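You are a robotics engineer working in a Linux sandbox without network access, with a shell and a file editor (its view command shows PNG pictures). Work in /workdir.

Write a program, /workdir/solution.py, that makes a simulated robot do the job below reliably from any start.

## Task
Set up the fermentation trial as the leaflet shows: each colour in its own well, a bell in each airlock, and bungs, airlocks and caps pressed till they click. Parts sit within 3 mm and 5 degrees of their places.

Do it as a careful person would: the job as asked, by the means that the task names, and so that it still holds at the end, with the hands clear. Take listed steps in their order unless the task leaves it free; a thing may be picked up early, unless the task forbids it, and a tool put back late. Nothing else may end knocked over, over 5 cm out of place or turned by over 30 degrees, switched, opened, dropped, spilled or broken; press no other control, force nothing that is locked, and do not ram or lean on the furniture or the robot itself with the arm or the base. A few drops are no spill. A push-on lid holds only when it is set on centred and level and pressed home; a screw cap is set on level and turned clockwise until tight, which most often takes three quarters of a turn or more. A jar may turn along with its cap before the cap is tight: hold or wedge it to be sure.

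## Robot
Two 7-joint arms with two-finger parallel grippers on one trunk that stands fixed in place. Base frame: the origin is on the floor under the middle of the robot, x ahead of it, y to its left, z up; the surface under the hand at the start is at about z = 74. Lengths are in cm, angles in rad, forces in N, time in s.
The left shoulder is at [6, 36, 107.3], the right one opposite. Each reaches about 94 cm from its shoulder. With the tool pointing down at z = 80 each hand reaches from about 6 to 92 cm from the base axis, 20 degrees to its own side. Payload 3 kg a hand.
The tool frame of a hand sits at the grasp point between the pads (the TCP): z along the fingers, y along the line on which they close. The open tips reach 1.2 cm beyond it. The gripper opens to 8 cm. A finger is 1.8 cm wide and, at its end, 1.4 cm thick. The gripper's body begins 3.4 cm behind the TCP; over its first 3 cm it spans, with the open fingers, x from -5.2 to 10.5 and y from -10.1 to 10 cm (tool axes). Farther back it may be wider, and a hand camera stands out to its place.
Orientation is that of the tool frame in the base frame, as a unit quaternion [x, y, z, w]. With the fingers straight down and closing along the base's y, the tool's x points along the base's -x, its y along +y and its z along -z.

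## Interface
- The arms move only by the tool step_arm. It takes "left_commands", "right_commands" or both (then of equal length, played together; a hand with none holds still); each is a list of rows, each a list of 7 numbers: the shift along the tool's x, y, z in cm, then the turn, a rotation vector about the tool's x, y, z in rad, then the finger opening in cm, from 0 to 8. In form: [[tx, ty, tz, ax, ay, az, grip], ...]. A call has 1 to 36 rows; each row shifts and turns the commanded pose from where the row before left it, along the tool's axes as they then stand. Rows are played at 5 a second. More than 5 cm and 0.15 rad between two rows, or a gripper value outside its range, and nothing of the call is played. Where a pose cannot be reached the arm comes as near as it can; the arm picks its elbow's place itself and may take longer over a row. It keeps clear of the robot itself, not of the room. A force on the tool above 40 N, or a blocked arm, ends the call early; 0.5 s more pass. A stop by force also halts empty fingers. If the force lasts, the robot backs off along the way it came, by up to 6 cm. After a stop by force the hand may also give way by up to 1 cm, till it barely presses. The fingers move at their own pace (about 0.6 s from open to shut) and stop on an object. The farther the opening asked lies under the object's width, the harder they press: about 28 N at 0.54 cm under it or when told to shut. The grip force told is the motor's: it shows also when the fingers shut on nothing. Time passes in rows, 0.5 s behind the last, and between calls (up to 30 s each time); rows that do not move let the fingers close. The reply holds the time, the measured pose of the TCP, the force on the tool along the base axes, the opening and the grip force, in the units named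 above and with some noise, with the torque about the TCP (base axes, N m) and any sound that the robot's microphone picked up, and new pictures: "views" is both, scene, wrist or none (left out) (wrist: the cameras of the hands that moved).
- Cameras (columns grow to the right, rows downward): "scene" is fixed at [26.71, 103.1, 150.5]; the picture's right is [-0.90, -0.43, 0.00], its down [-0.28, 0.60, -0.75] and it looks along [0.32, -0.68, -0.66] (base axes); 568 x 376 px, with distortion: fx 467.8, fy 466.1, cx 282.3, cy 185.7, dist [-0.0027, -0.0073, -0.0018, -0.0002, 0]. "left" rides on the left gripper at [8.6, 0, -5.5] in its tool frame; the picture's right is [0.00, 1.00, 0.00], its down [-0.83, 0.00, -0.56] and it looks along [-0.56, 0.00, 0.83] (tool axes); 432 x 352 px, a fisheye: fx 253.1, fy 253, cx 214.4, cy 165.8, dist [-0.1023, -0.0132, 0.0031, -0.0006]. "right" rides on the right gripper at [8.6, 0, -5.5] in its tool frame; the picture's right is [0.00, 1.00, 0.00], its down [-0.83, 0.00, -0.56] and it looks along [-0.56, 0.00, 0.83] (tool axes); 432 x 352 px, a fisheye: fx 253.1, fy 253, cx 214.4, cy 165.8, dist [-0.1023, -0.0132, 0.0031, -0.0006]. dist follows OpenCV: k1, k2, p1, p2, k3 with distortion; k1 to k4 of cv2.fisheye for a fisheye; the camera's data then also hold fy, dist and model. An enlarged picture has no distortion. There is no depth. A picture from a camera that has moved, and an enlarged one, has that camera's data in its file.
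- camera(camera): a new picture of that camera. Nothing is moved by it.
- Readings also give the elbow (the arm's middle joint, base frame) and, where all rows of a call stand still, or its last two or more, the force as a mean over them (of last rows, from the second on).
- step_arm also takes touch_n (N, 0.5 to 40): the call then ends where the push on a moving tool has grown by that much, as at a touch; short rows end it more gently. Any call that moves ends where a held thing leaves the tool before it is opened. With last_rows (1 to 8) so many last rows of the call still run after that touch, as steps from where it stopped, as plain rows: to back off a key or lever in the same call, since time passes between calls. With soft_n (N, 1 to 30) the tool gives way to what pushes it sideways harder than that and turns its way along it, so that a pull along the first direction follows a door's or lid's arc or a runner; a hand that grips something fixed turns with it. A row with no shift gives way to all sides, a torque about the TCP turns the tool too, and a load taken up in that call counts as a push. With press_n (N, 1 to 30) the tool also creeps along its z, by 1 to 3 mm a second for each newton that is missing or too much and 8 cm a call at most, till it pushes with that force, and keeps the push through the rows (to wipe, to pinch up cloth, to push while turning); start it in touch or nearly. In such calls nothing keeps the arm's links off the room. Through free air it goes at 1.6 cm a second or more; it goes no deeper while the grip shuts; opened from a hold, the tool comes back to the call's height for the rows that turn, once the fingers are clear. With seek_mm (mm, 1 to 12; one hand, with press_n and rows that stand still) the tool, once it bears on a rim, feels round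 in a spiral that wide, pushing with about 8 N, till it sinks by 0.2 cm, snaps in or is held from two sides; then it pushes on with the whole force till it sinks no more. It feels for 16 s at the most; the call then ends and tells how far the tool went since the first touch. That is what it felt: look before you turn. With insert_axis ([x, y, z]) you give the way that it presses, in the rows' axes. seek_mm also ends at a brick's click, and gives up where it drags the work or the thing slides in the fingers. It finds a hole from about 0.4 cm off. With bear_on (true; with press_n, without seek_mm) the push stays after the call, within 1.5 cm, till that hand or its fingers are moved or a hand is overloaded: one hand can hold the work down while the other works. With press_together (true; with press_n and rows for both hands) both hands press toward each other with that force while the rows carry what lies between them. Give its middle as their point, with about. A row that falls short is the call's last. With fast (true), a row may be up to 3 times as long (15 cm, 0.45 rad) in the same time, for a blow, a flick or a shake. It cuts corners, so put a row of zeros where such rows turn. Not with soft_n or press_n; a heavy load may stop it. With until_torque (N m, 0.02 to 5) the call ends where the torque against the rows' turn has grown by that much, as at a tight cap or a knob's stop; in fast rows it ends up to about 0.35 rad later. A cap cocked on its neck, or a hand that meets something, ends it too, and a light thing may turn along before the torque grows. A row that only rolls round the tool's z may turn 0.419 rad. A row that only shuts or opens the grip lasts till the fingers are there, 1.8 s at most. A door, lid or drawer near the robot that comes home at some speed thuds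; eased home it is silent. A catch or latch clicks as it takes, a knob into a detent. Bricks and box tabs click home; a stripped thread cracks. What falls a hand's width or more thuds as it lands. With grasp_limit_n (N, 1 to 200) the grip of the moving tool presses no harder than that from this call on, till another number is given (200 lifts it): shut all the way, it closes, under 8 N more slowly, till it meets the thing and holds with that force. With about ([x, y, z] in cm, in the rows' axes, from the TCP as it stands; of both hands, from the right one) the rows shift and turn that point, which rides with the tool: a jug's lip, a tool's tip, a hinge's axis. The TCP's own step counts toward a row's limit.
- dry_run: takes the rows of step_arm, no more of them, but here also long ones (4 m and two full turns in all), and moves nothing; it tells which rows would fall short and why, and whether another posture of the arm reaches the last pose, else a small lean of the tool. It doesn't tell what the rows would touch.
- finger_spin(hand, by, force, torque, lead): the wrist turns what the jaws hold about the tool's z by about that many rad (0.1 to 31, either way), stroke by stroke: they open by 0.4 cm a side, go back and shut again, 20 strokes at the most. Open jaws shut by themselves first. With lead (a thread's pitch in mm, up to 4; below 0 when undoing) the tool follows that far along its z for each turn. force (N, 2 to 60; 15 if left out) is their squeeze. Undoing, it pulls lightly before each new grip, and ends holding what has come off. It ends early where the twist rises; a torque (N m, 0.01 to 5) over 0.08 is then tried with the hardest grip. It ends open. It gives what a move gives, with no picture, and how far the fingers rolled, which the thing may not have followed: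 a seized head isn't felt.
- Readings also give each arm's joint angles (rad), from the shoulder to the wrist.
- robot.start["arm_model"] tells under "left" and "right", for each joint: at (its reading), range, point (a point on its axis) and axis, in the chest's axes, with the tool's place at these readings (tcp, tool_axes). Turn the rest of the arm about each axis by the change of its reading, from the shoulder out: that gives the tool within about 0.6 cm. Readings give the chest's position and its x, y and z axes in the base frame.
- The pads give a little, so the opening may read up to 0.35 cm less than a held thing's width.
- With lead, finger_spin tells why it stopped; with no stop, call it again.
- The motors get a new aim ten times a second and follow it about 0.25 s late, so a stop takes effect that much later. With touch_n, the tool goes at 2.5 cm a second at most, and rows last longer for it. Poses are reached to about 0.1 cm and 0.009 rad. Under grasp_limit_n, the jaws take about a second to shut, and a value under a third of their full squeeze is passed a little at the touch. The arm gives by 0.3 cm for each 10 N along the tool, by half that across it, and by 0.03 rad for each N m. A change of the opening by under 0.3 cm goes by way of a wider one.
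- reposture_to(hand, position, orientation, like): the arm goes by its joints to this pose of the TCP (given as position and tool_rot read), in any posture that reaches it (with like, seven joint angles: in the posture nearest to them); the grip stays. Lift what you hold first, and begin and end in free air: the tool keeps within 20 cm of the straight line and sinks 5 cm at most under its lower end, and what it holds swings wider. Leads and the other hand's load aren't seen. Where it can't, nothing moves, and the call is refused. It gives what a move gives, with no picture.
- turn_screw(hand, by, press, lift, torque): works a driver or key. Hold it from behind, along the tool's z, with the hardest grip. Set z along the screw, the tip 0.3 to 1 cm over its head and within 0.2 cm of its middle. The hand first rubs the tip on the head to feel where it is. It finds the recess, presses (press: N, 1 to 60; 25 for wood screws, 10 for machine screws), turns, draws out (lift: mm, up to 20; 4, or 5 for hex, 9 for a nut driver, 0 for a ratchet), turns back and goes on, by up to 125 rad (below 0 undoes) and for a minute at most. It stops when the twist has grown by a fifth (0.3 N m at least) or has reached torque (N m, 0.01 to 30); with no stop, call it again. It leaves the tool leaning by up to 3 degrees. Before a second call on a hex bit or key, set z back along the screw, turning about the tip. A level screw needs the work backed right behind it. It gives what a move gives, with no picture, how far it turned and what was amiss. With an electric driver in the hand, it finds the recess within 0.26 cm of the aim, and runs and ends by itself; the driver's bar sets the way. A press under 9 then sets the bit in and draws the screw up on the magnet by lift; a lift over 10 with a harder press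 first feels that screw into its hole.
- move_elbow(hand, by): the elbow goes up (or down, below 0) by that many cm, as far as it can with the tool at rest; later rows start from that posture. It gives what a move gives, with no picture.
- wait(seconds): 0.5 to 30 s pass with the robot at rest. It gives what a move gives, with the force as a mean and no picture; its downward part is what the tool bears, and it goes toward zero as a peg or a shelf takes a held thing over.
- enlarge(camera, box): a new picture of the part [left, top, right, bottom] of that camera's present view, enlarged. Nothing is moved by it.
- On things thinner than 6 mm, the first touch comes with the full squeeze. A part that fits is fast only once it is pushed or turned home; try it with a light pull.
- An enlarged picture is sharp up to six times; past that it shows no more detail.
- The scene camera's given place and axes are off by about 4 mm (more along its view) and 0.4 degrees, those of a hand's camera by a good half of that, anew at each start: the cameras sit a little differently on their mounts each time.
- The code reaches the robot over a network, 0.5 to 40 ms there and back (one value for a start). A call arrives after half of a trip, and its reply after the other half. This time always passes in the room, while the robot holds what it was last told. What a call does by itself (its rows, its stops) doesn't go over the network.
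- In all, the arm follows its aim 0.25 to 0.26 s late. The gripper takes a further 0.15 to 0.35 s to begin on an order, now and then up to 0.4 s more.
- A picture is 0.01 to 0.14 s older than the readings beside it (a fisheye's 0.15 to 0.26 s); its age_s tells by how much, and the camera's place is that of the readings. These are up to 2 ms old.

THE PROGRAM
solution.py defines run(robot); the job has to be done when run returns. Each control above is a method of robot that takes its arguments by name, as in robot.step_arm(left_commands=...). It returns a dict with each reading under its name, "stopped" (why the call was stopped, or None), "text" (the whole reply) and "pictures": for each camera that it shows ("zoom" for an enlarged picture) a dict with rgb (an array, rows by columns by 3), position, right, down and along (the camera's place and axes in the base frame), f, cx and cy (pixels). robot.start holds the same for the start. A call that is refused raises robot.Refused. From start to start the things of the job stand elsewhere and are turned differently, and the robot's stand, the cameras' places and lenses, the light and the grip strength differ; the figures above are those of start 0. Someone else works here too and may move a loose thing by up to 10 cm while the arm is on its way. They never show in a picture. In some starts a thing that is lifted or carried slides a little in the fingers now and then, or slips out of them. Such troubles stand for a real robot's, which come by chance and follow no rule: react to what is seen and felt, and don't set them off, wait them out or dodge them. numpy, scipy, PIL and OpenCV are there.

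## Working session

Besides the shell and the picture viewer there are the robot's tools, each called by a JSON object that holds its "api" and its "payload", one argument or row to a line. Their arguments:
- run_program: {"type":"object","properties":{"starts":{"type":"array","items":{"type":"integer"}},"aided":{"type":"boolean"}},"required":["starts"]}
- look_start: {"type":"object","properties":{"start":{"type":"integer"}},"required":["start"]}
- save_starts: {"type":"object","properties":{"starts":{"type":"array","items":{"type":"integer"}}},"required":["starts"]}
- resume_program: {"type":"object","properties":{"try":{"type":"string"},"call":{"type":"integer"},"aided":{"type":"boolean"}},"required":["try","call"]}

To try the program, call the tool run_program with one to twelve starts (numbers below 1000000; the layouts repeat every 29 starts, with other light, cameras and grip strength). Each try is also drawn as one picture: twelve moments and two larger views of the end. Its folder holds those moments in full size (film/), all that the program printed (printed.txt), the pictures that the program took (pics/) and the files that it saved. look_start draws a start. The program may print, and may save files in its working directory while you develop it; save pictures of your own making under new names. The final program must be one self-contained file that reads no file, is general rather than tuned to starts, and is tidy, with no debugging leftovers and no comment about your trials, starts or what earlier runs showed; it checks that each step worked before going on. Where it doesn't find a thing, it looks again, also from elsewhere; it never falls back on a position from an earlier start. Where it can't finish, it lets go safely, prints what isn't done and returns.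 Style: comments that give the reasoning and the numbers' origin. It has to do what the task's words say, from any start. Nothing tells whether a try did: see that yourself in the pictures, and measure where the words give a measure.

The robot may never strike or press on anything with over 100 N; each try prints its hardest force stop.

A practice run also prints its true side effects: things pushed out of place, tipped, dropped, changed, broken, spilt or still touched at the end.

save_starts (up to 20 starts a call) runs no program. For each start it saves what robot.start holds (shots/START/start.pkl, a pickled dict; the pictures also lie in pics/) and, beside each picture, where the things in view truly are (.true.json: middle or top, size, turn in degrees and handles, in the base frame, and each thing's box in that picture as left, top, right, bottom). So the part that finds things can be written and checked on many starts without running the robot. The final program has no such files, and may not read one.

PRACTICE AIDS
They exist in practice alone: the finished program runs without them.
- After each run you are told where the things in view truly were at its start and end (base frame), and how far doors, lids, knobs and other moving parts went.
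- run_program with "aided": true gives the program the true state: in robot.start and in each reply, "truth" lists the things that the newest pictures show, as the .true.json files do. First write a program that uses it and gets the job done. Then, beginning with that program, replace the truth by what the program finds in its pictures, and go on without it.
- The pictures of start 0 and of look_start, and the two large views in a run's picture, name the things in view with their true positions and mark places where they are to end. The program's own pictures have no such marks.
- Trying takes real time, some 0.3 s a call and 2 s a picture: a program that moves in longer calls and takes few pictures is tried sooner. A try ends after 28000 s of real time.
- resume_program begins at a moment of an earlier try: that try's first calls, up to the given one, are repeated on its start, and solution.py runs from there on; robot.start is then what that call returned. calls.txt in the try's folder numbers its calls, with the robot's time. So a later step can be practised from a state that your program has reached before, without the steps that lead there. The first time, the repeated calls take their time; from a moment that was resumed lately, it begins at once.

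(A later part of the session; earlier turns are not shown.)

```bash
cd /workdir/dev; ls -la . src; wc -l src/*; cat build.py
```

```text
.:
total 120
drwxr-xr-x 3 agent agent 4096 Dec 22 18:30 .
drwxr-xr-x 8 agent agent 4096 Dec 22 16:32 ..
-rw-r--r-- 1 agent agent 2886 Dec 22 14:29 base.py
-rw-r--r-- 1 agent agent  214 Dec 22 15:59 build.py
-rw-r--r-- 1 agent agent  176 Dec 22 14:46 cal.npy
-rwxr-xr-x 1 agent agent  250 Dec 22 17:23 cl.sh
-rw-r--r-- 1 agent agent 1826 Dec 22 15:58 dims.py
-rw-r--r-- 1 agent agent 1492 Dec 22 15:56 lib.py
-rw-r--r-- 1 agent agent 1095 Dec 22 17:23 lv.py
-rw-r--r-- 1 agent agent  576 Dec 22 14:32 m1.py
-rw-r--r-- 1 agent agent 2522 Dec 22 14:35 m2.py
-rw-r--r-- 1 agent agent 2545 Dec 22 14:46 m3.py
-rw-r--r-- 1 agent agent 1129 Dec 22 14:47 m4.py
-rw-r--r-- 1 agent agent 2775 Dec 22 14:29 meas.py
-rw-r--r-- 1 agent agent  708 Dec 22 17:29 rf.py
-rw-r--r-- 1 agent agent  689 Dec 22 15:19 show.py
drwxr-xr-x 2 agent agent 4096 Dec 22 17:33 src
-rw-r--r-- 1 agent agent  273 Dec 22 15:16 sv.py
-rw-r--r-- 1 agent agent  177 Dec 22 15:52 t1.py
-rw-r--r-- 1 agent agent 1097 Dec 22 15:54 t2.py
-rw-r--r-- 1 agent agent 1135 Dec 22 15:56 t3.py
-rw-r--r-- 1 agent agent 1293 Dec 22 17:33 t4.py
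-rw-r--r-- 1 agent agent 1035 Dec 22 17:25 t5.py
-rw-r--r-- 1 agent agent  318 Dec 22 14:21 tile.py
-rw-r--r-- 1 agent agent  682 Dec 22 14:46 top.py
-rw-r--r-- 1 agent agent  924 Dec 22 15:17 truth.py
-rw-r--r-- 1 agent agent 2193 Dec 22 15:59 x_kin.py
-rw-r--r-- 1 agent agent 3660 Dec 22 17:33 x_log.py
-rw-r--r-- 1 agent agent  760 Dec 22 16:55 x_q.py
-rw-r--r-- 1 agent agent 1039 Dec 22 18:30 x_rep.py

src:
total 100
drwxr-xr-x 2 agent agent  4096 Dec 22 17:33 .
drwxr-xr-x 3 agent agent  4096 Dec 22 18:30 ..
-rw-r--r-- 1 agent agent  8119 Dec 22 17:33 00_model.py
-rw-r--r-- 1 agent agent  5152 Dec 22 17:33 10_vision.py
-rw-r--r-- 1 agent agent 12205 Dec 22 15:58 20_find.py
-rw-r--r-- 1 agent agent 11336 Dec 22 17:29 30_measure.py
-rw-r--r-- 1 agent agent 13793 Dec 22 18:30 40_arm.py
-rw-r--r-- 1 agent agent  7537 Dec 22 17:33 50_plan.py
-rw-r--r-- 1 agent agent  7962 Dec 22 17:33 55_scene.py
-rw-r--r-- 1 agent agent 20380 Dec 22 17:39 60_job.py
  206 src/00_model.py
  109 src/10_vision.py
  246 src/20_find.py
  207 src/30_measure.py
  281 src/40_arm.py
  148 src/50_plan.py
  158 src/55_scene.py
  405 src/60_job.py
 1760 total
import glob,sys
src=''.join(open(f).read() for f in sorted(glob.glob('/workdir/dev/src/*.py')))
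for extra in sys.argv[1:]: src+='\n\n'+open('/workdir/dev/'+extra).read()
open('/workdir/solution.py','w').write(src)
```

```bash
cd /workdir/dev/src; cat 00_model.py 10_vision.py 20_find.py
```

```text
"""Sets up the fermentation trial: bottles, neck plate, bungs, airlocks, bells and caps.

The hand cameras survey the table and are calibrated on the block's rings.  Each part is
then measured at close range, picked up, measured again in the fingers together with its
seat, lowered by touch and checked.  Lengths are in cm, forces in N, angles in rad unless
named as degrees; a pose is a 4 x 4 matrix.
"""
import copy
import itertools
import re
from collections import namedtuple

import cv2
import numpy as np
from scipy import ndimage
from scipy.spatial.transform import Rotation


# ---------------------------------------------------------------- poses

def shift(x=0.0, y=0.0, z=0.0):
    pose = np.eye(4)
    pose[:3, 3] = x, y, z
    return pose


def motion(position, rotation_vector):
    pose = shift(*position)
    pose[:3, :3] = Rotation.from_rotvec(rotation_vector).as_matrix()
    return pose


def turn(axis, degrees):
    return motion((0, 0, 0), np.radians(degrees) * np.eye(3)["xyz".index(axis)])


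def carry(pose, points):
    """Points given in the frame of a pose (or of a stack of poses), in the outer frame."""
    return points @ np.swapaxes(pose[..., :3, :3], -1, -2) + pose[..., None, :3, 3]


def local(pose, points):
    return (points - pose[:3, 3]) @ pose[:3, :3]


def rotation_vector(pose):
    return Rotation.from_matrix(pose[..., :3, :3]).as_rotvec()


def norm(vectors):
    return np.linalg.norm(vectors, axis=-1)


def unit(vectors):
    return vectors / np.maximum(norm(vectors), 1e-9)[..., None]


def dot(a, b):
    return (a * b).sum(-1)


def circle(count):
    angle = np.arange(count) * 2 * np.pi / count
    return np.stack([np.cos(angle), np.sin(angle), np.zeros(count)], 1)


UP = np.array([0.0, 0.0, 1.0])
FINGERS_DOWN = turn("y", 180)


# ---------------------------------------------------------------- the things
# Sizes of the kit are measured in calibrated close-ups.  A thing's frame lies in the
# middle of its underside, z up, x along its length.

TABLE_Z = 74.0  # given with the task

# What a pixel can show.  TINT stands for a part's own colour, CLEAR for see-through plastic.
WOOD, RED, GREEN, BLUE, YELLOW, PALE, DARK, HIDDEN, TINT, CLEAR = range(10)
COLOUR_NAMES = {RED: "red", GREEN: "green", BLUE: "blue", YELLOW: "yellow"}

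# Round parts: (radius, height, material of the face that begins there), bottom to top.
PROFILES = {
    "bottle": [(0, 0, DARK), (2.63, 0, DARK), (2.8, 0.3, DARK), (2.81, 3.38, TINT),
               (2.81, 6.42, DARK), (2.8, 6.6, DARK), (2.55, 7.7, DARK), (1.565, 9.1, DARK),
               (1.565, 11.75, DARK), (0, 11.75, DARK)],
    "bung": [(0, 0, TINT), (1.04, 0, TINT), (1.24, 1.6, TINT), (1.647, 1.6, TINT),
             (1.647, 3.1, TINT), (0, 3.1, TINT)],
    "airlock": [(0, 0, TINT), (0.39, 0, TINT), (0.42, 2.17, TINT), (1.67, 2.17, TINT),
                (1.66, 3.35, CLEAR), (1.64, 7.35, CLEAR), (1.37, 7.35, CLEAR), (0, 7.35, CLEAR)],
    "bell": [(0, 0, TINT), (1.12, 0, TINT), (1.12, 2.77, TINT), (1.0, 2.89, TINT), (0, 2.89, TINT)],
    "cap": [(0, 0, TINT), (2.055, 0, TINT), (2.05, 1.27, TINT), (1.92, 1.4, TINT), (0, 1.4, TINT)],
}
PROFILES = {kind: np.array(profile) for kind, profile in PROFILES.items()}

WELLS = (-8.5, 0.0, 8.5)       # along the block; the plate's neck holes match them
PINS = (-14.2, 14.2)
BLOCK_TOP = 3.0
RING = (3.135, 3.785)          # inner and outer radius of the colour ring round a well
PLATE = (15.7, 2.75, 0.8)      # half length, half width, thickness
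NECK_HOLE, PIN_HOLE = 2.01, 0.43
STAND_TOP = 1.6
SHEET = turn("x", 60)          # the leaflet leans back by 30 degrees

# A box whose upright edges are rounded; with full rounding it is a cylinder.
Solid = namedtuple("Solid", "pose half rounding")


def box(x, y, z):
    spans = np.array([x, y, z], float)
    return Solid(shift(*spans.mean(1)), np.ptp(spans, axis=1) / 2, 0.0)


def cylinder(radius, bottom, top, x=0.0):
    return box((x - radius, x + radius), (-radius, radius), (bottom, top))._replace(rounding=radius)


def placed(pose, solids):
    return [solid._replace(pose=pose @ solid.pose) for solid in solids]


def distance(solid, points):
    """How far points lie outside a solid (0 inside it)."""
    over = np.abs(local(solid.pose, points)) - solid.half
    side = np.hypot(np.maximum(over[..., 0] + solid.rounding, 0),
                    np.maximum(over[..., 1] + solid.rounding, 0)) - solid.rounding
    return np.hypot(np.maximum(side, 0), np.maximum(over[..., 2], 0))


def blocked(solids, eye, rays, margin, reach=np.inf):
    """Which rays from the eye pass within margin of a solid before they have gone reach."""
    hit = np.zeros(rays.shape[:-1], bool)
    for solid in solids:
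        origin, along = local(solid.pose, eye), rays @ solid.pose[:3, :3] + 1e-9
        first, second = ((side * (solid.half + margin) - origin) / along for side in (-1, 1))
        enter = np.maximum(np.minimum(first, second).max(-1), 0)
        leave = np.minimum(np.maximum(first, second).min(-1), reach)
        crossing = (leave > enter) & ~hit
        steps = np.linspace(enter[crossing], leave[crossing], 9, axis=-1)[..., None]
        hit[crossing] = distance(solid, eye + rays[crossing][:, None] * steps).min(-1) <= margin
    return hit


SOLIDS = {
    "bottle": [cylinder(2.8, 0, 7.6), cylinder(2.2, 7.6, 8.7), cylinder(1.6, 8.7, 11.75)],
    "bung": [cylinder(1.2, 0, 1.6), cylinder(1.65, 1.6, 3.1)],
    "airlock": [cylinder(0.43, 0, 2.2), cylinder(1.65, 2.2, 7.35)],
    "bell": [cylinder(1.12, 0, 2.9)],
    "cap": [cylinder(2.06, 0, 1.4)],
    "plate": [box((-15.7, 15.7), (-2.75, 2.75), (0, 0.8))],
    "stand": [box((-11.8, 11.8), (-3.8, 3.8), (0, STAND_TOP))],
    "block": [box((-16, 16), (-4.4, 4.4), (0, BLOCK_TOP))] + [cylinder(0.8, 3, 11.8, x) for x in PINS],
    "canopy": [box((0, 130), (-110, 110), (-20, 0))],     # all below a level, as if it were full
    "rack": [box((-9.5, 9.5), (-3.3, 3.3), (0, 0.8)), box((-9.5, 9.5), (-2.1, 2.1), (0, 3.3))],
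    # The leaflet's frame lies on its lower edge, y to the back; behind it are its prop and the wall.
    "leaflet": placed(SHEET, [box((-21.3, 21.3), (0, 30.5), (-25, 0))])
    + [box((-90, 90), (20, 40), (0, 80))],
}


class Thing:
    def __init__(self, kind, colour=None, pose=None):
        self.kind, self.colour, self.pose = kind, colour, pose
        self.rings = ()     # of the block: the wells' colours
        self.score = 0.0    # how well it matched the pictures when it was found

    def __str__(self):
        return f"{COLOUR_NAMES[self.colour]} {self.kind}" if self.colour else self.kind

    def at(self, pose):
        twin = copy.copy(self)
        twin.pose = pose
        return twin

    def solids(self):
        return placed(self.pose, SOLIDS[self.kind])

    def height(self):
        return max(solid.pose[2, 3] + solid.half[2] for solid in SOLIDS[self.kind])

    def middle(self):
        return (self.pose @ shift(z=self.height() / 2))[:3, 3]


def resting(kind, attitude, heading=0.0):
    """Pose of a round part that rests on the table with its middle over the origin."""
    radius, height, _ = PROFILES[kind].max(0)
    tip, middle = {"upright": (0, height / 2), "lying": (90, radius), "inverted": (180, height / 2)}[attitude]
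    return shift(z=TABLE_Z + middle) @ turn("z", heading) @ turn("y", tip) @ shift(z=-height / 2)


# ---------------------------------------------------------------- the hand (tool frame)
# From the task's figures, narrowed where the scene camera shows the hand to be slimmer.

TIP, FINGER_HALF_WIDTH = 1.2, 0.9
HAND_BODY = [box((-3.2, 3.2), (-10.3, 10.3), (-15.5, -3.4)),
             box((-5.4, -3.0), (-3.0, 3.0), (-15.5, -5.0)),     # cable
             box((3.0, 11.7), (-1.8, 1.8), (-12.0, -4.3))]      # camera
CAMERA_PLACE = np.array([8.6, 0.0, -5.5])
CAMERA_SIGHT = np.array([-0.56, 0.0, 0.83])


def finger_solids(opening):
    pad = opening / 2
    return [box((-wide, wide), (side * pad, side * (pad + thick)), span)
            for side in (-1, 1)
            for wide, thick, span in ((FINGER_HALF_WIDTH, 1.4, (-1.0, TIP)), (1.05, 2.65, (-3.7, -1.0)))]


# ---------------------------------------------------------------- pictures

WOOD_COLOUR = np.array([150, 128, 95], np.float32)   # pictures are scaled to show the table so


def hues(rgb):
    """How strongly pixels show each colour; 1 is where it mixes half and half with the table."""
    red, green, blue = np.moveaxis(rgb / np.maximum(rgb.sum(-1, keepdims=True), 1.0), -1, 0)
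    return {RED: (red - green - 0.67 * (green - blue)) / 0.13,
            GREEN: (green - np.maximum(red, blue)) / 0.05,
            BLUE: (blue - np.maximum(red, green)) / 0.05,
            YELLOW: (np.minimum(red, green) - blue - 0.09) / 0.11,
            WOOD: (red - blue) / 0.085}


def classify(rgb):
    hue, brightest = hues(rgb), rgb.max(-1)
    dim = brightest < 58
    # Dim pixels need twice the hue: the brown bottles have a faint one of their own.
    tests = {colour: (hue[colour] > 1 + dim) & (brightest > 24) for colour in COLOUR_NAMES}
    tests.update({DARK: dim, WOOD: hue[WOOD] > 1})
    return np.select(list(tests.values()), list(tests), PALE).astype(np.uint8)


class Camera:
    """What is learnt about a hand camera: its error on the mount and its colour gain."""

    def __init__(self):
        self.correction = np.eye(4)
        self.gain = np.ones(3, np.float32)

    def balance(self, views):
        """Scale the colours so that the table, which fills most of a survey, looks typical."""
        pixels = np.concatenate([view.raw[40:220:4, 80:350:4].reshape(-1, 3) for view in views])
        for _ in range(2):
            wood = pixels[classify(pixels * self.gain) == WOOD]
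            self.gain = WOOD_COLOUR / np.median(wood, 0)


class View:
    """A picture from a hand camera, with the hand's pose, opening and load at that moment."""

    def __init__(self, picture, camera, tool, opening, load=()):
        self.camera, self.picture, self.tool, self.load = camera, picture, tool, list(load)
        self.raw = ndimage.gaussian_filter(picture["rgb"].astype(np.float32), (0.6, 0.6, 0))
        self.size = np.array(self.raw.shape[1::-1])
        self.focal = np.array([picture["f"], picture.get("fy", picture["f"])])
        self.centre = np.array([picture["cx"], picture["cy"]])
        self.fisheye = picture.get("model") == "fisheye"
        axes = np.array([picture["right"], picture["down"], picture["along"]]).T
        self.mount = motion(picture["position"], Rotation.from_matrix(axes).as_rotvec())
        self.hand = placed(tool, finger_solids(opening) + HAND_BODY[:1])

    @property
    def pose(self):
        return self.mount @ self.camera.correction

    @property
    def eye(self):
        return self.pose[:3, 3]

    def _bend(self, angle):
        """Distance from the picture's centre, in focal lengths, of a ray at this angle."""
        if not self.fisheye:
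            return np.tan(np.minimum(angle, 1.5))
        angle = np.minimum(angle, 1.3)      # the lens's polynomial folds back beyond this
        return angle * (1 + sum(k * angle ** (2 * i + 2) for i, k in enumerate(self.picture["dist"])))

    def project(self, points):
        seen = local(self.pose, points)
        angle = np.arctan2(norm(seen[..., :2]), seen[..., 2])
        return unit(seen[..., :2]) * self._bend(angle)[..., None] * self.focal + self.centre

    def rays(self, pixels):
        flat = (pixels - self.centre) / self.focal
        angles = np.linspace(0, 1.3, 400)
        angle = np.interp(norm(flat), self._bend(angles), angles)[..., None]
        return np.concatenate([unit(flat) * np.sin(angle), np.cos(angle)], -1) @ self.pose[:3, :3].T

    def ground(self, pixels, z):
        rays = self.rays(pixels)
        return self.eye + rays * (z - self.eye[2]) / np.minimum(rays[..., 2:], -1e-3)

    def scale(self, point):
        """Pixels per cm at a point."""
        return self.focal[0] / norm(point - self.eye)

    def contains(self, pixels, border=0):
        inside = ((pixels >= border) & (pixels <= self.size - 1 - border)).all(-1)
        # A fisheye's picture ends in a black ring 0.9 focal lengths from its centre.
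        return inside & (norm((pixels - self.centre) / self.focal) < (0.89 if self.fisheye else 9))

    def colours(self, pixels):
        where = pixels.astype(np.float32)
        return cv2.remap(self.raw, where[..., 0], where[..., 1], cv2.INTER_LINEAR,
                         borderMode=cv2.BORDER_REPLICATE) * self.camera.gain

    def labels(self, known=(), table=None):
        """The material in each pixel; HIDDEN where the hand, known things or the floor show."""
        coarse = np.stack(np.meshgrid(*(np.arange(1, n, 3.0) for n in self.size)), -1)
        rays = self.rays(coarse)
        hidden = ~self.contains(coarse) | blocked(self.hand, self.eye, rays, 0.4)
        hidden |= blocked(self.load + [solid for thing in known for solid in thing.solids()], self.eye, rays, 0.6)
        if table is not None:
            hidden |= table.inside(self.ground(coarse, TABLE_Z)) < 1.0
        hidden = cv2.resize(hidden.astype(np.uint8), tuple(self.size), interpolation=cv2.INTER_NEAREST)
        return np.where(hidden, np.uint8(HIDDEN), classify(self.raw * self.camera.gain))


# ---------------------------------------------------------------- finding things

MAP_STEP = 0.5
MAP_X, MAP_Y = np.arange(15, 120, MAP_STEP), np.arange(-85, 105, MAP_STEP)   # all that the arms reach
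MAP = np.stack(np.meshgrid(MAP_X, MAP_Y, 0.0, indexing="ij"), -1)[:, :, 0]


def overhead(views, z, known=(), table=None):
    """Map of the level z: for each material, the share of the views that show it there."""
    votes = np.zeros((HIDDEN + 1,) + MAP.shape[:2], np.float32)
    points = MAP + z * UP
    for view in views:
        pixels = view.project(points).astype(np.float32)
        labels = cv2.remap(view.labels(known, table), pixels, None, cv2.INTER_NEAREST,
                           borderMode=cv2.BORDER_CONSTANT, borderValue=HIDDEN)
        # Near views are sharper and less often blocked.
        votes += (labels == np.arange(HIDDEN + 1)[:, None, None]) * (30 / norm(points - view.eye)) ** 3
    return votes[:HIDDEN] / np.maximum(votes[:HIDDEN].sum(0), 1e-6)


class Table:
    """The table top's outline: the hull of the largest patch of wood."""

    def __init__(self, views):
        wood = ndimage.binary_opening(overhead(views, TABLE_Z)[WOOD] > 0.6, iterations=2)
        patches, _ = ndimage.label(wood)
        cells = np.argwhere(patches == np.bincount(patches[wood]).argmax())
        hull = cv2.fillConvexPoly(np.zeros(wood.shape, np.uint8), cv2.convexHull(cells[:, ::-1].astype(np.int32)), 1)
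        self.depth = ndimage.distance_transform_edt(np.pad(hull, 1))[1:-1, 1:-1] * MAP_STEP

    def inside(self, points):
        """How far points lie within the table's edge (0 beyond it)."""
        cells = (points[..., :2] - MAP[0, 0, :2]) / MAP_STEP
        return ndimage.map_coordinates(self.depth, np.moveaxis(cells, -1, 0), order=1)


def best_match(pattern, headings):
    """Best place and heading on the maps for a pattern.

    pattern(x, y) lists (map, region, weight); the score adds up the regions' weighted means.
    """
    span = np.arange(-26, 26.1, MAP_STEP)
    grid = np.stack(np.meshgrid(span, span, 0.0, indexing="ij"), -1)[:, :, 0]
    best = (-np.inf, None)
    for heading in headings:
        x, y, _ = np.moveaxis(local(turn("z", heading), grid), -1, 0)
        score = sum(cv2.filter2D(layer, -1, (region * weight / region.sum()).astype(np.float32),
                                 borderType=cv2.BORDER_CONSTANT) for layer, region, weight in pattern(x, y))
        if score.max() > best[0]:
            cell = np.unravel_index(score.argmax(), score.shape)
            best = (score.max(), shift(*MAP[cell][:2], TABLE_Z) @ turn("z", heading))
    return best


def within(x, y, half_length, half_width):
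    return (np.abs(x) < half_length) & (np.abs(y) < half_width)


def from_wells(x, y):
    return np.min([np.hypot(x - well, y) for well in WELLS], 0)


def find_block(views, table):
    """The block, by its three rings, with their colours in the order of WELLS; or None."""
    shares = overhead(views, TABLE_Z + BLOCK_TOP, table=table)
    tinted = shares[[RED, GREEN, BLUE]].sum(0)

    def pattern(x, y):
        ring = np.abs(from_wells(x, y) - np.mean(RING)) < 0.35
        return [(tinted, ring, 0.6), (shares[PALE], within(x, y, 16, 4.4) & ~ring, 0.4)]

    score, pose = best_match(pattern, range(0, 180, 3))
    if score < 0.45:    # plain pale ground scores 0.4
        return None
    x, y, _ = np.moveaxis(local(pose, MAP), -1, 0)
    rings = [np.abs(np.hypot(x - well, y) - np.mean(RING)) < 0.5 for well in WELLS]
    block = Thing("block", pose=pose)
    block.rings = max(itertools.permutations((RED, GREEN, BLUE)),
                      key=lambda order: sum(shares[colour][ring].sum() for colour, ring in zip(order, rings)))
    return block


def find_plate(views, known, table):
    """The plate, a pale strip with three holes, on its stand or on the table; or None."""
    matches = []
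    for lift in (STAND_TOP, 0.0):
        pale = overhead(views, TABLE_Z + lift + PLATE[2], known, table)[PALE]

        def pattern(x, y):
            strip, hole = within(x, y, *PLATE[:2]), from_wells(x, y)
            return [(pale, strip & (hole > NECK_HOLE), 1.0), (pale, hole < 1.4, -0.5),
                    (pale, within(x, y, 17.5, 4.3) & ~within(x, y, 16.2, 3.3), -0.5)]

        score, pose = best_match(pattern, range(0, 180, 3))
        matches.append((score, Thing("plate", pose=shift(z=lift) @ pose)))
    score, plate = max(matches, key=lambda match: match[0])
    return plate if score > 0.5 else None


def find_leaflet(views, known, table):
    """The leaflet, by its lower edge: paper behind it and wood before it; or None."""
    shares = overhead(views, TABLE_Z, known, table)

    def pattern(x, y):
        return [(shares[PALE], within(x, y - 3, 21, 3), 1.0), (shares[PALE], within(x, y + 1.2, 21, 1), -0.5),
                (shares[WOOD], within(np.abs(x) - 23.5, y - 1, 2, 2), 0.3)]

    score, pose = best_match(pattern, range(-135, -44, 3))    # it faces the robot
    return Thing("leaflet", pose=pose) if score > 0.6 else None


def find_rack(views, known, table):
    """The airlock rack, a pale bar that only has to be kept clear of; or None."""
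    pale = overhead(views, TABLE_Z + 3.3, known, table)[PALE]
    score, pose = best_match(lambda x, y: [(pale, within(x, y, 9.5, 2), 1.0)], range(0, 180, 3))
    return Thing("rack", pose=pose) if score > 0.7 else None


def paint(part, view):
    """The part as the view would show it: a patch of materials, and its top left pixel."""
    profile = PROFILES[part.kind]
    rings = profile[:, :1, None] * circle(16) + profile[:, 1:2, None] * UP
    pixels = view.project(carry(part.pose, rings))
    border = int(0.9 * view.scale(part.middle())) + 3
    corner = np.floor(pixels.min((0, 1))).astype(int) - border
    patch = np.zeros(np.ceil(pixels.max((0, 1)) - corner).astype(int)[::-1] + border, np.uint8)
    levels = (profile[:-1, 1] + profile[1:, 1]) / 2
    for face in np.argsort(-np.abs(levels - local(part.pose, view.eye)[2])):    # the far faces first
        material = {TINT: part.colour, CLEAR: PALE}.get(profile[face, 2], DARK)
        hull = cv2.convexHull(np.rint((pixels[face:face + 2].reshape(-1, 2) - corner) * 16).astype(np.int32))
        cv2.fillConvexPoly(patch, hull, int(material), shift=4)
    return patch, corner


def crop(labels, corner, shape):
    rows, columns = (np.arange(n) + start for n, start in zip(shape, corner[::-1]))
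    outside = ((rows < 0) | (rows >= labels.shape[0]))[:, None] | (columns < 0) | (columns >= labels.shape[1])
    return np.where(outside, HIDDEN, labels.take(rows, 0, mode="clip").take(columns, 1, mode="clip"))


def likeness(part, view, labels):
    """Overlap (0 to 1) of the painted part with the picture, the view's weight, and what it shows there."""
    if not view.contains(view.project(part.middle())):
        return 0.0, 0.0, np.zeros(HIDDEN + 1)
    patch, corner = paint(part, view)
    seen = crop(labels, corner, patch.shape)
    something = (seen != WOOD) & (seen != HIDDEN)
    body = (patch != WOOD) & (seen != HIDDEN)
    halo = (cv2.distanceTransform(np.uint8(patch == WOOD), cv2.DIST_L2, 3) < 0.8 * view.scale(part.middle()))
    # Another material than expected counts a little: blur, glints and labels cause that.
    hits = (body & (seen == patch)).sum() * 0.7 + (body & something).sum() * 0.3
    overlap = hits / max((body | (halo & something)).sum(), 1)
    weight = (body.sum() / (patch != WOOD).sum()) ** 2 * view.scale(part.middle()) ** 2
    return overlap, weight, np.bincount(seen[halo], minlength=HIDDEN + 1)


def rate(part, sights):
    overlaps, weights, counts = zip(*(likeness(part, *sight) for sight in sights))
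    # The constant, a third of a full view's weight, holds back guesses from mere glimpses.
    return np.dot(overlaps, weights) / (sum(weights) + 10), sum(counts)


def patches(view, labels):
    """(centre pixel, area in square cm, count of each material) of all that is not table."""
    something = ndimage.binary_opening((labels != WOOD) & (labels != HIDDEN), iterations=2)
    marks, _ = ndimage.label(something)
    for number, window in enumerate(ndimage.find_objects(marks), 1):
        mask = marks[window] == number
        centre = (np.argwhere(mask).mean(0) + [span.start for span in window])[::-1]
        area = mask.sum() / view.scale(view.ground(centre, TABLE_Z + 2)) ** 2
        if area > 2.0:    # half of a bell seen from above
            yield centre, area, np.bincount(labels[window][mask], minlength=HIDDEN + 1)


def attitudes(kind):
    yield resting(kind, "upright")
    if kind in ("bung", "airlock"):     # a cap or a bell has the same outline either way up
        yield resting(kind, "inverted")
    if kind != "cap":
        yield from (resting(kind, "lying", heading) for heading in range(0, 360, 30))


def guesses(view, labels):
    """For each patch in one view, the best fitting pose of each kind of part that it may be."""
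    for centre, area, counts in patches(view, labels):
        colour = max(COLOUR_NAMES, key=lambda colour: counts[colour])
        main = counts.argmax()
        if main == YELLOW:
            kinds = ["bell"]
        elif main == PALE:
            kinds = ["airlock"]
        else:
            kinds = ["bottle"] if area > 24 else ["bung", "cap"] if main != DARK else []
        for kind in kinds:
            options = []
            for rest in attitudes(kind):
                part = Thing(kind, colour, rest)
                z = part.middle()[2]
                part.pose = shift(*view.ground(centre, z)[:2]) @ rest
                for _ in range(2):      # line up the centre of what would be in sight
                    patch, corner = paint(part, view)
                    shown = np.argwhere((patch != WOOD) & (crop(labels, corner, patch.shape) != HIDDEN))
                    painted = shown.mean(0)[::-1] + corner if len(shown) else centre
                    part.pose = shift(*(view.ground(centre, z) - view.ground(painted, z))) @ part.pose
                options.append((likeness(part, view, labels)[0], part))
            # One view often cannot tell standing from lying, so upright is always kept too.
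            best = max(options, key=lambda option: option[0])
            yield from (part for overlap, part in {id(o): o for o in (options[0], best)}.values() if overlap > 0.4)


def polish(part, sights):
    """Slide and turn a part to where it agrees best with all views; returns that agreement."""
    score = rate(part, sights)[0]
    for step in (0.8, 0.4, 0.2):
        moves = [shift(x=step), shift(y=step)] + ([turn("z", 20 * step)] if abs(part.pose[2, 2]) < 0.5 else [])
        for move in moves + [np.linalg.inv(move) for move in moves]:
            about = shift(*part.middle())
            moved = part.at(about @ move @ np.linalg.inv(about) @ part.pose)
            better = rate(moved, sights)[0]
            if better > score:
                score, part.pose = better, moved.pose
    return score


def find_parts(views, known, table):
    """All round parts on the table, the surest first."""
    sights = [(view, view.labels(known, table)) for view in views]
    rated = [(*rate(part, sights), part) for sight in sights for part in guesses(*sight)]
    candidates = []
    for score, counts, part in sorted(rated, key=lambda entry: -entry[0]):
        if score < 0.25 or any(other.kind == part.kind and norm(other.middle() - part.middle()) < 2
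                               and dot(other.pose[:3, 2], part.pose[:3, 2]) > 0.5 for other in candidates):
            continue
        if part.kind != "bell":     # an airlock's thin band shows its colour in few of the views
            part.colour = max((RED, GREEN, BLUE), key=lambda colour: counts[colour])
        part.score = polish(part, sights) + 0.03 * part.pose[2, 2]     # in doubt it stands upright
        candidates.append(part)
    found = []
    for part in sorted(candidates, key=lambda part: -part.score):
        room = 0.8 * PROFILES[part.kind][:, 0].max()
        if part.score > 0.45 and all(distance(solid, part.middle()) > room
                                     for other in found for solid in other.solids()):
            found.append(part)
    return found
```

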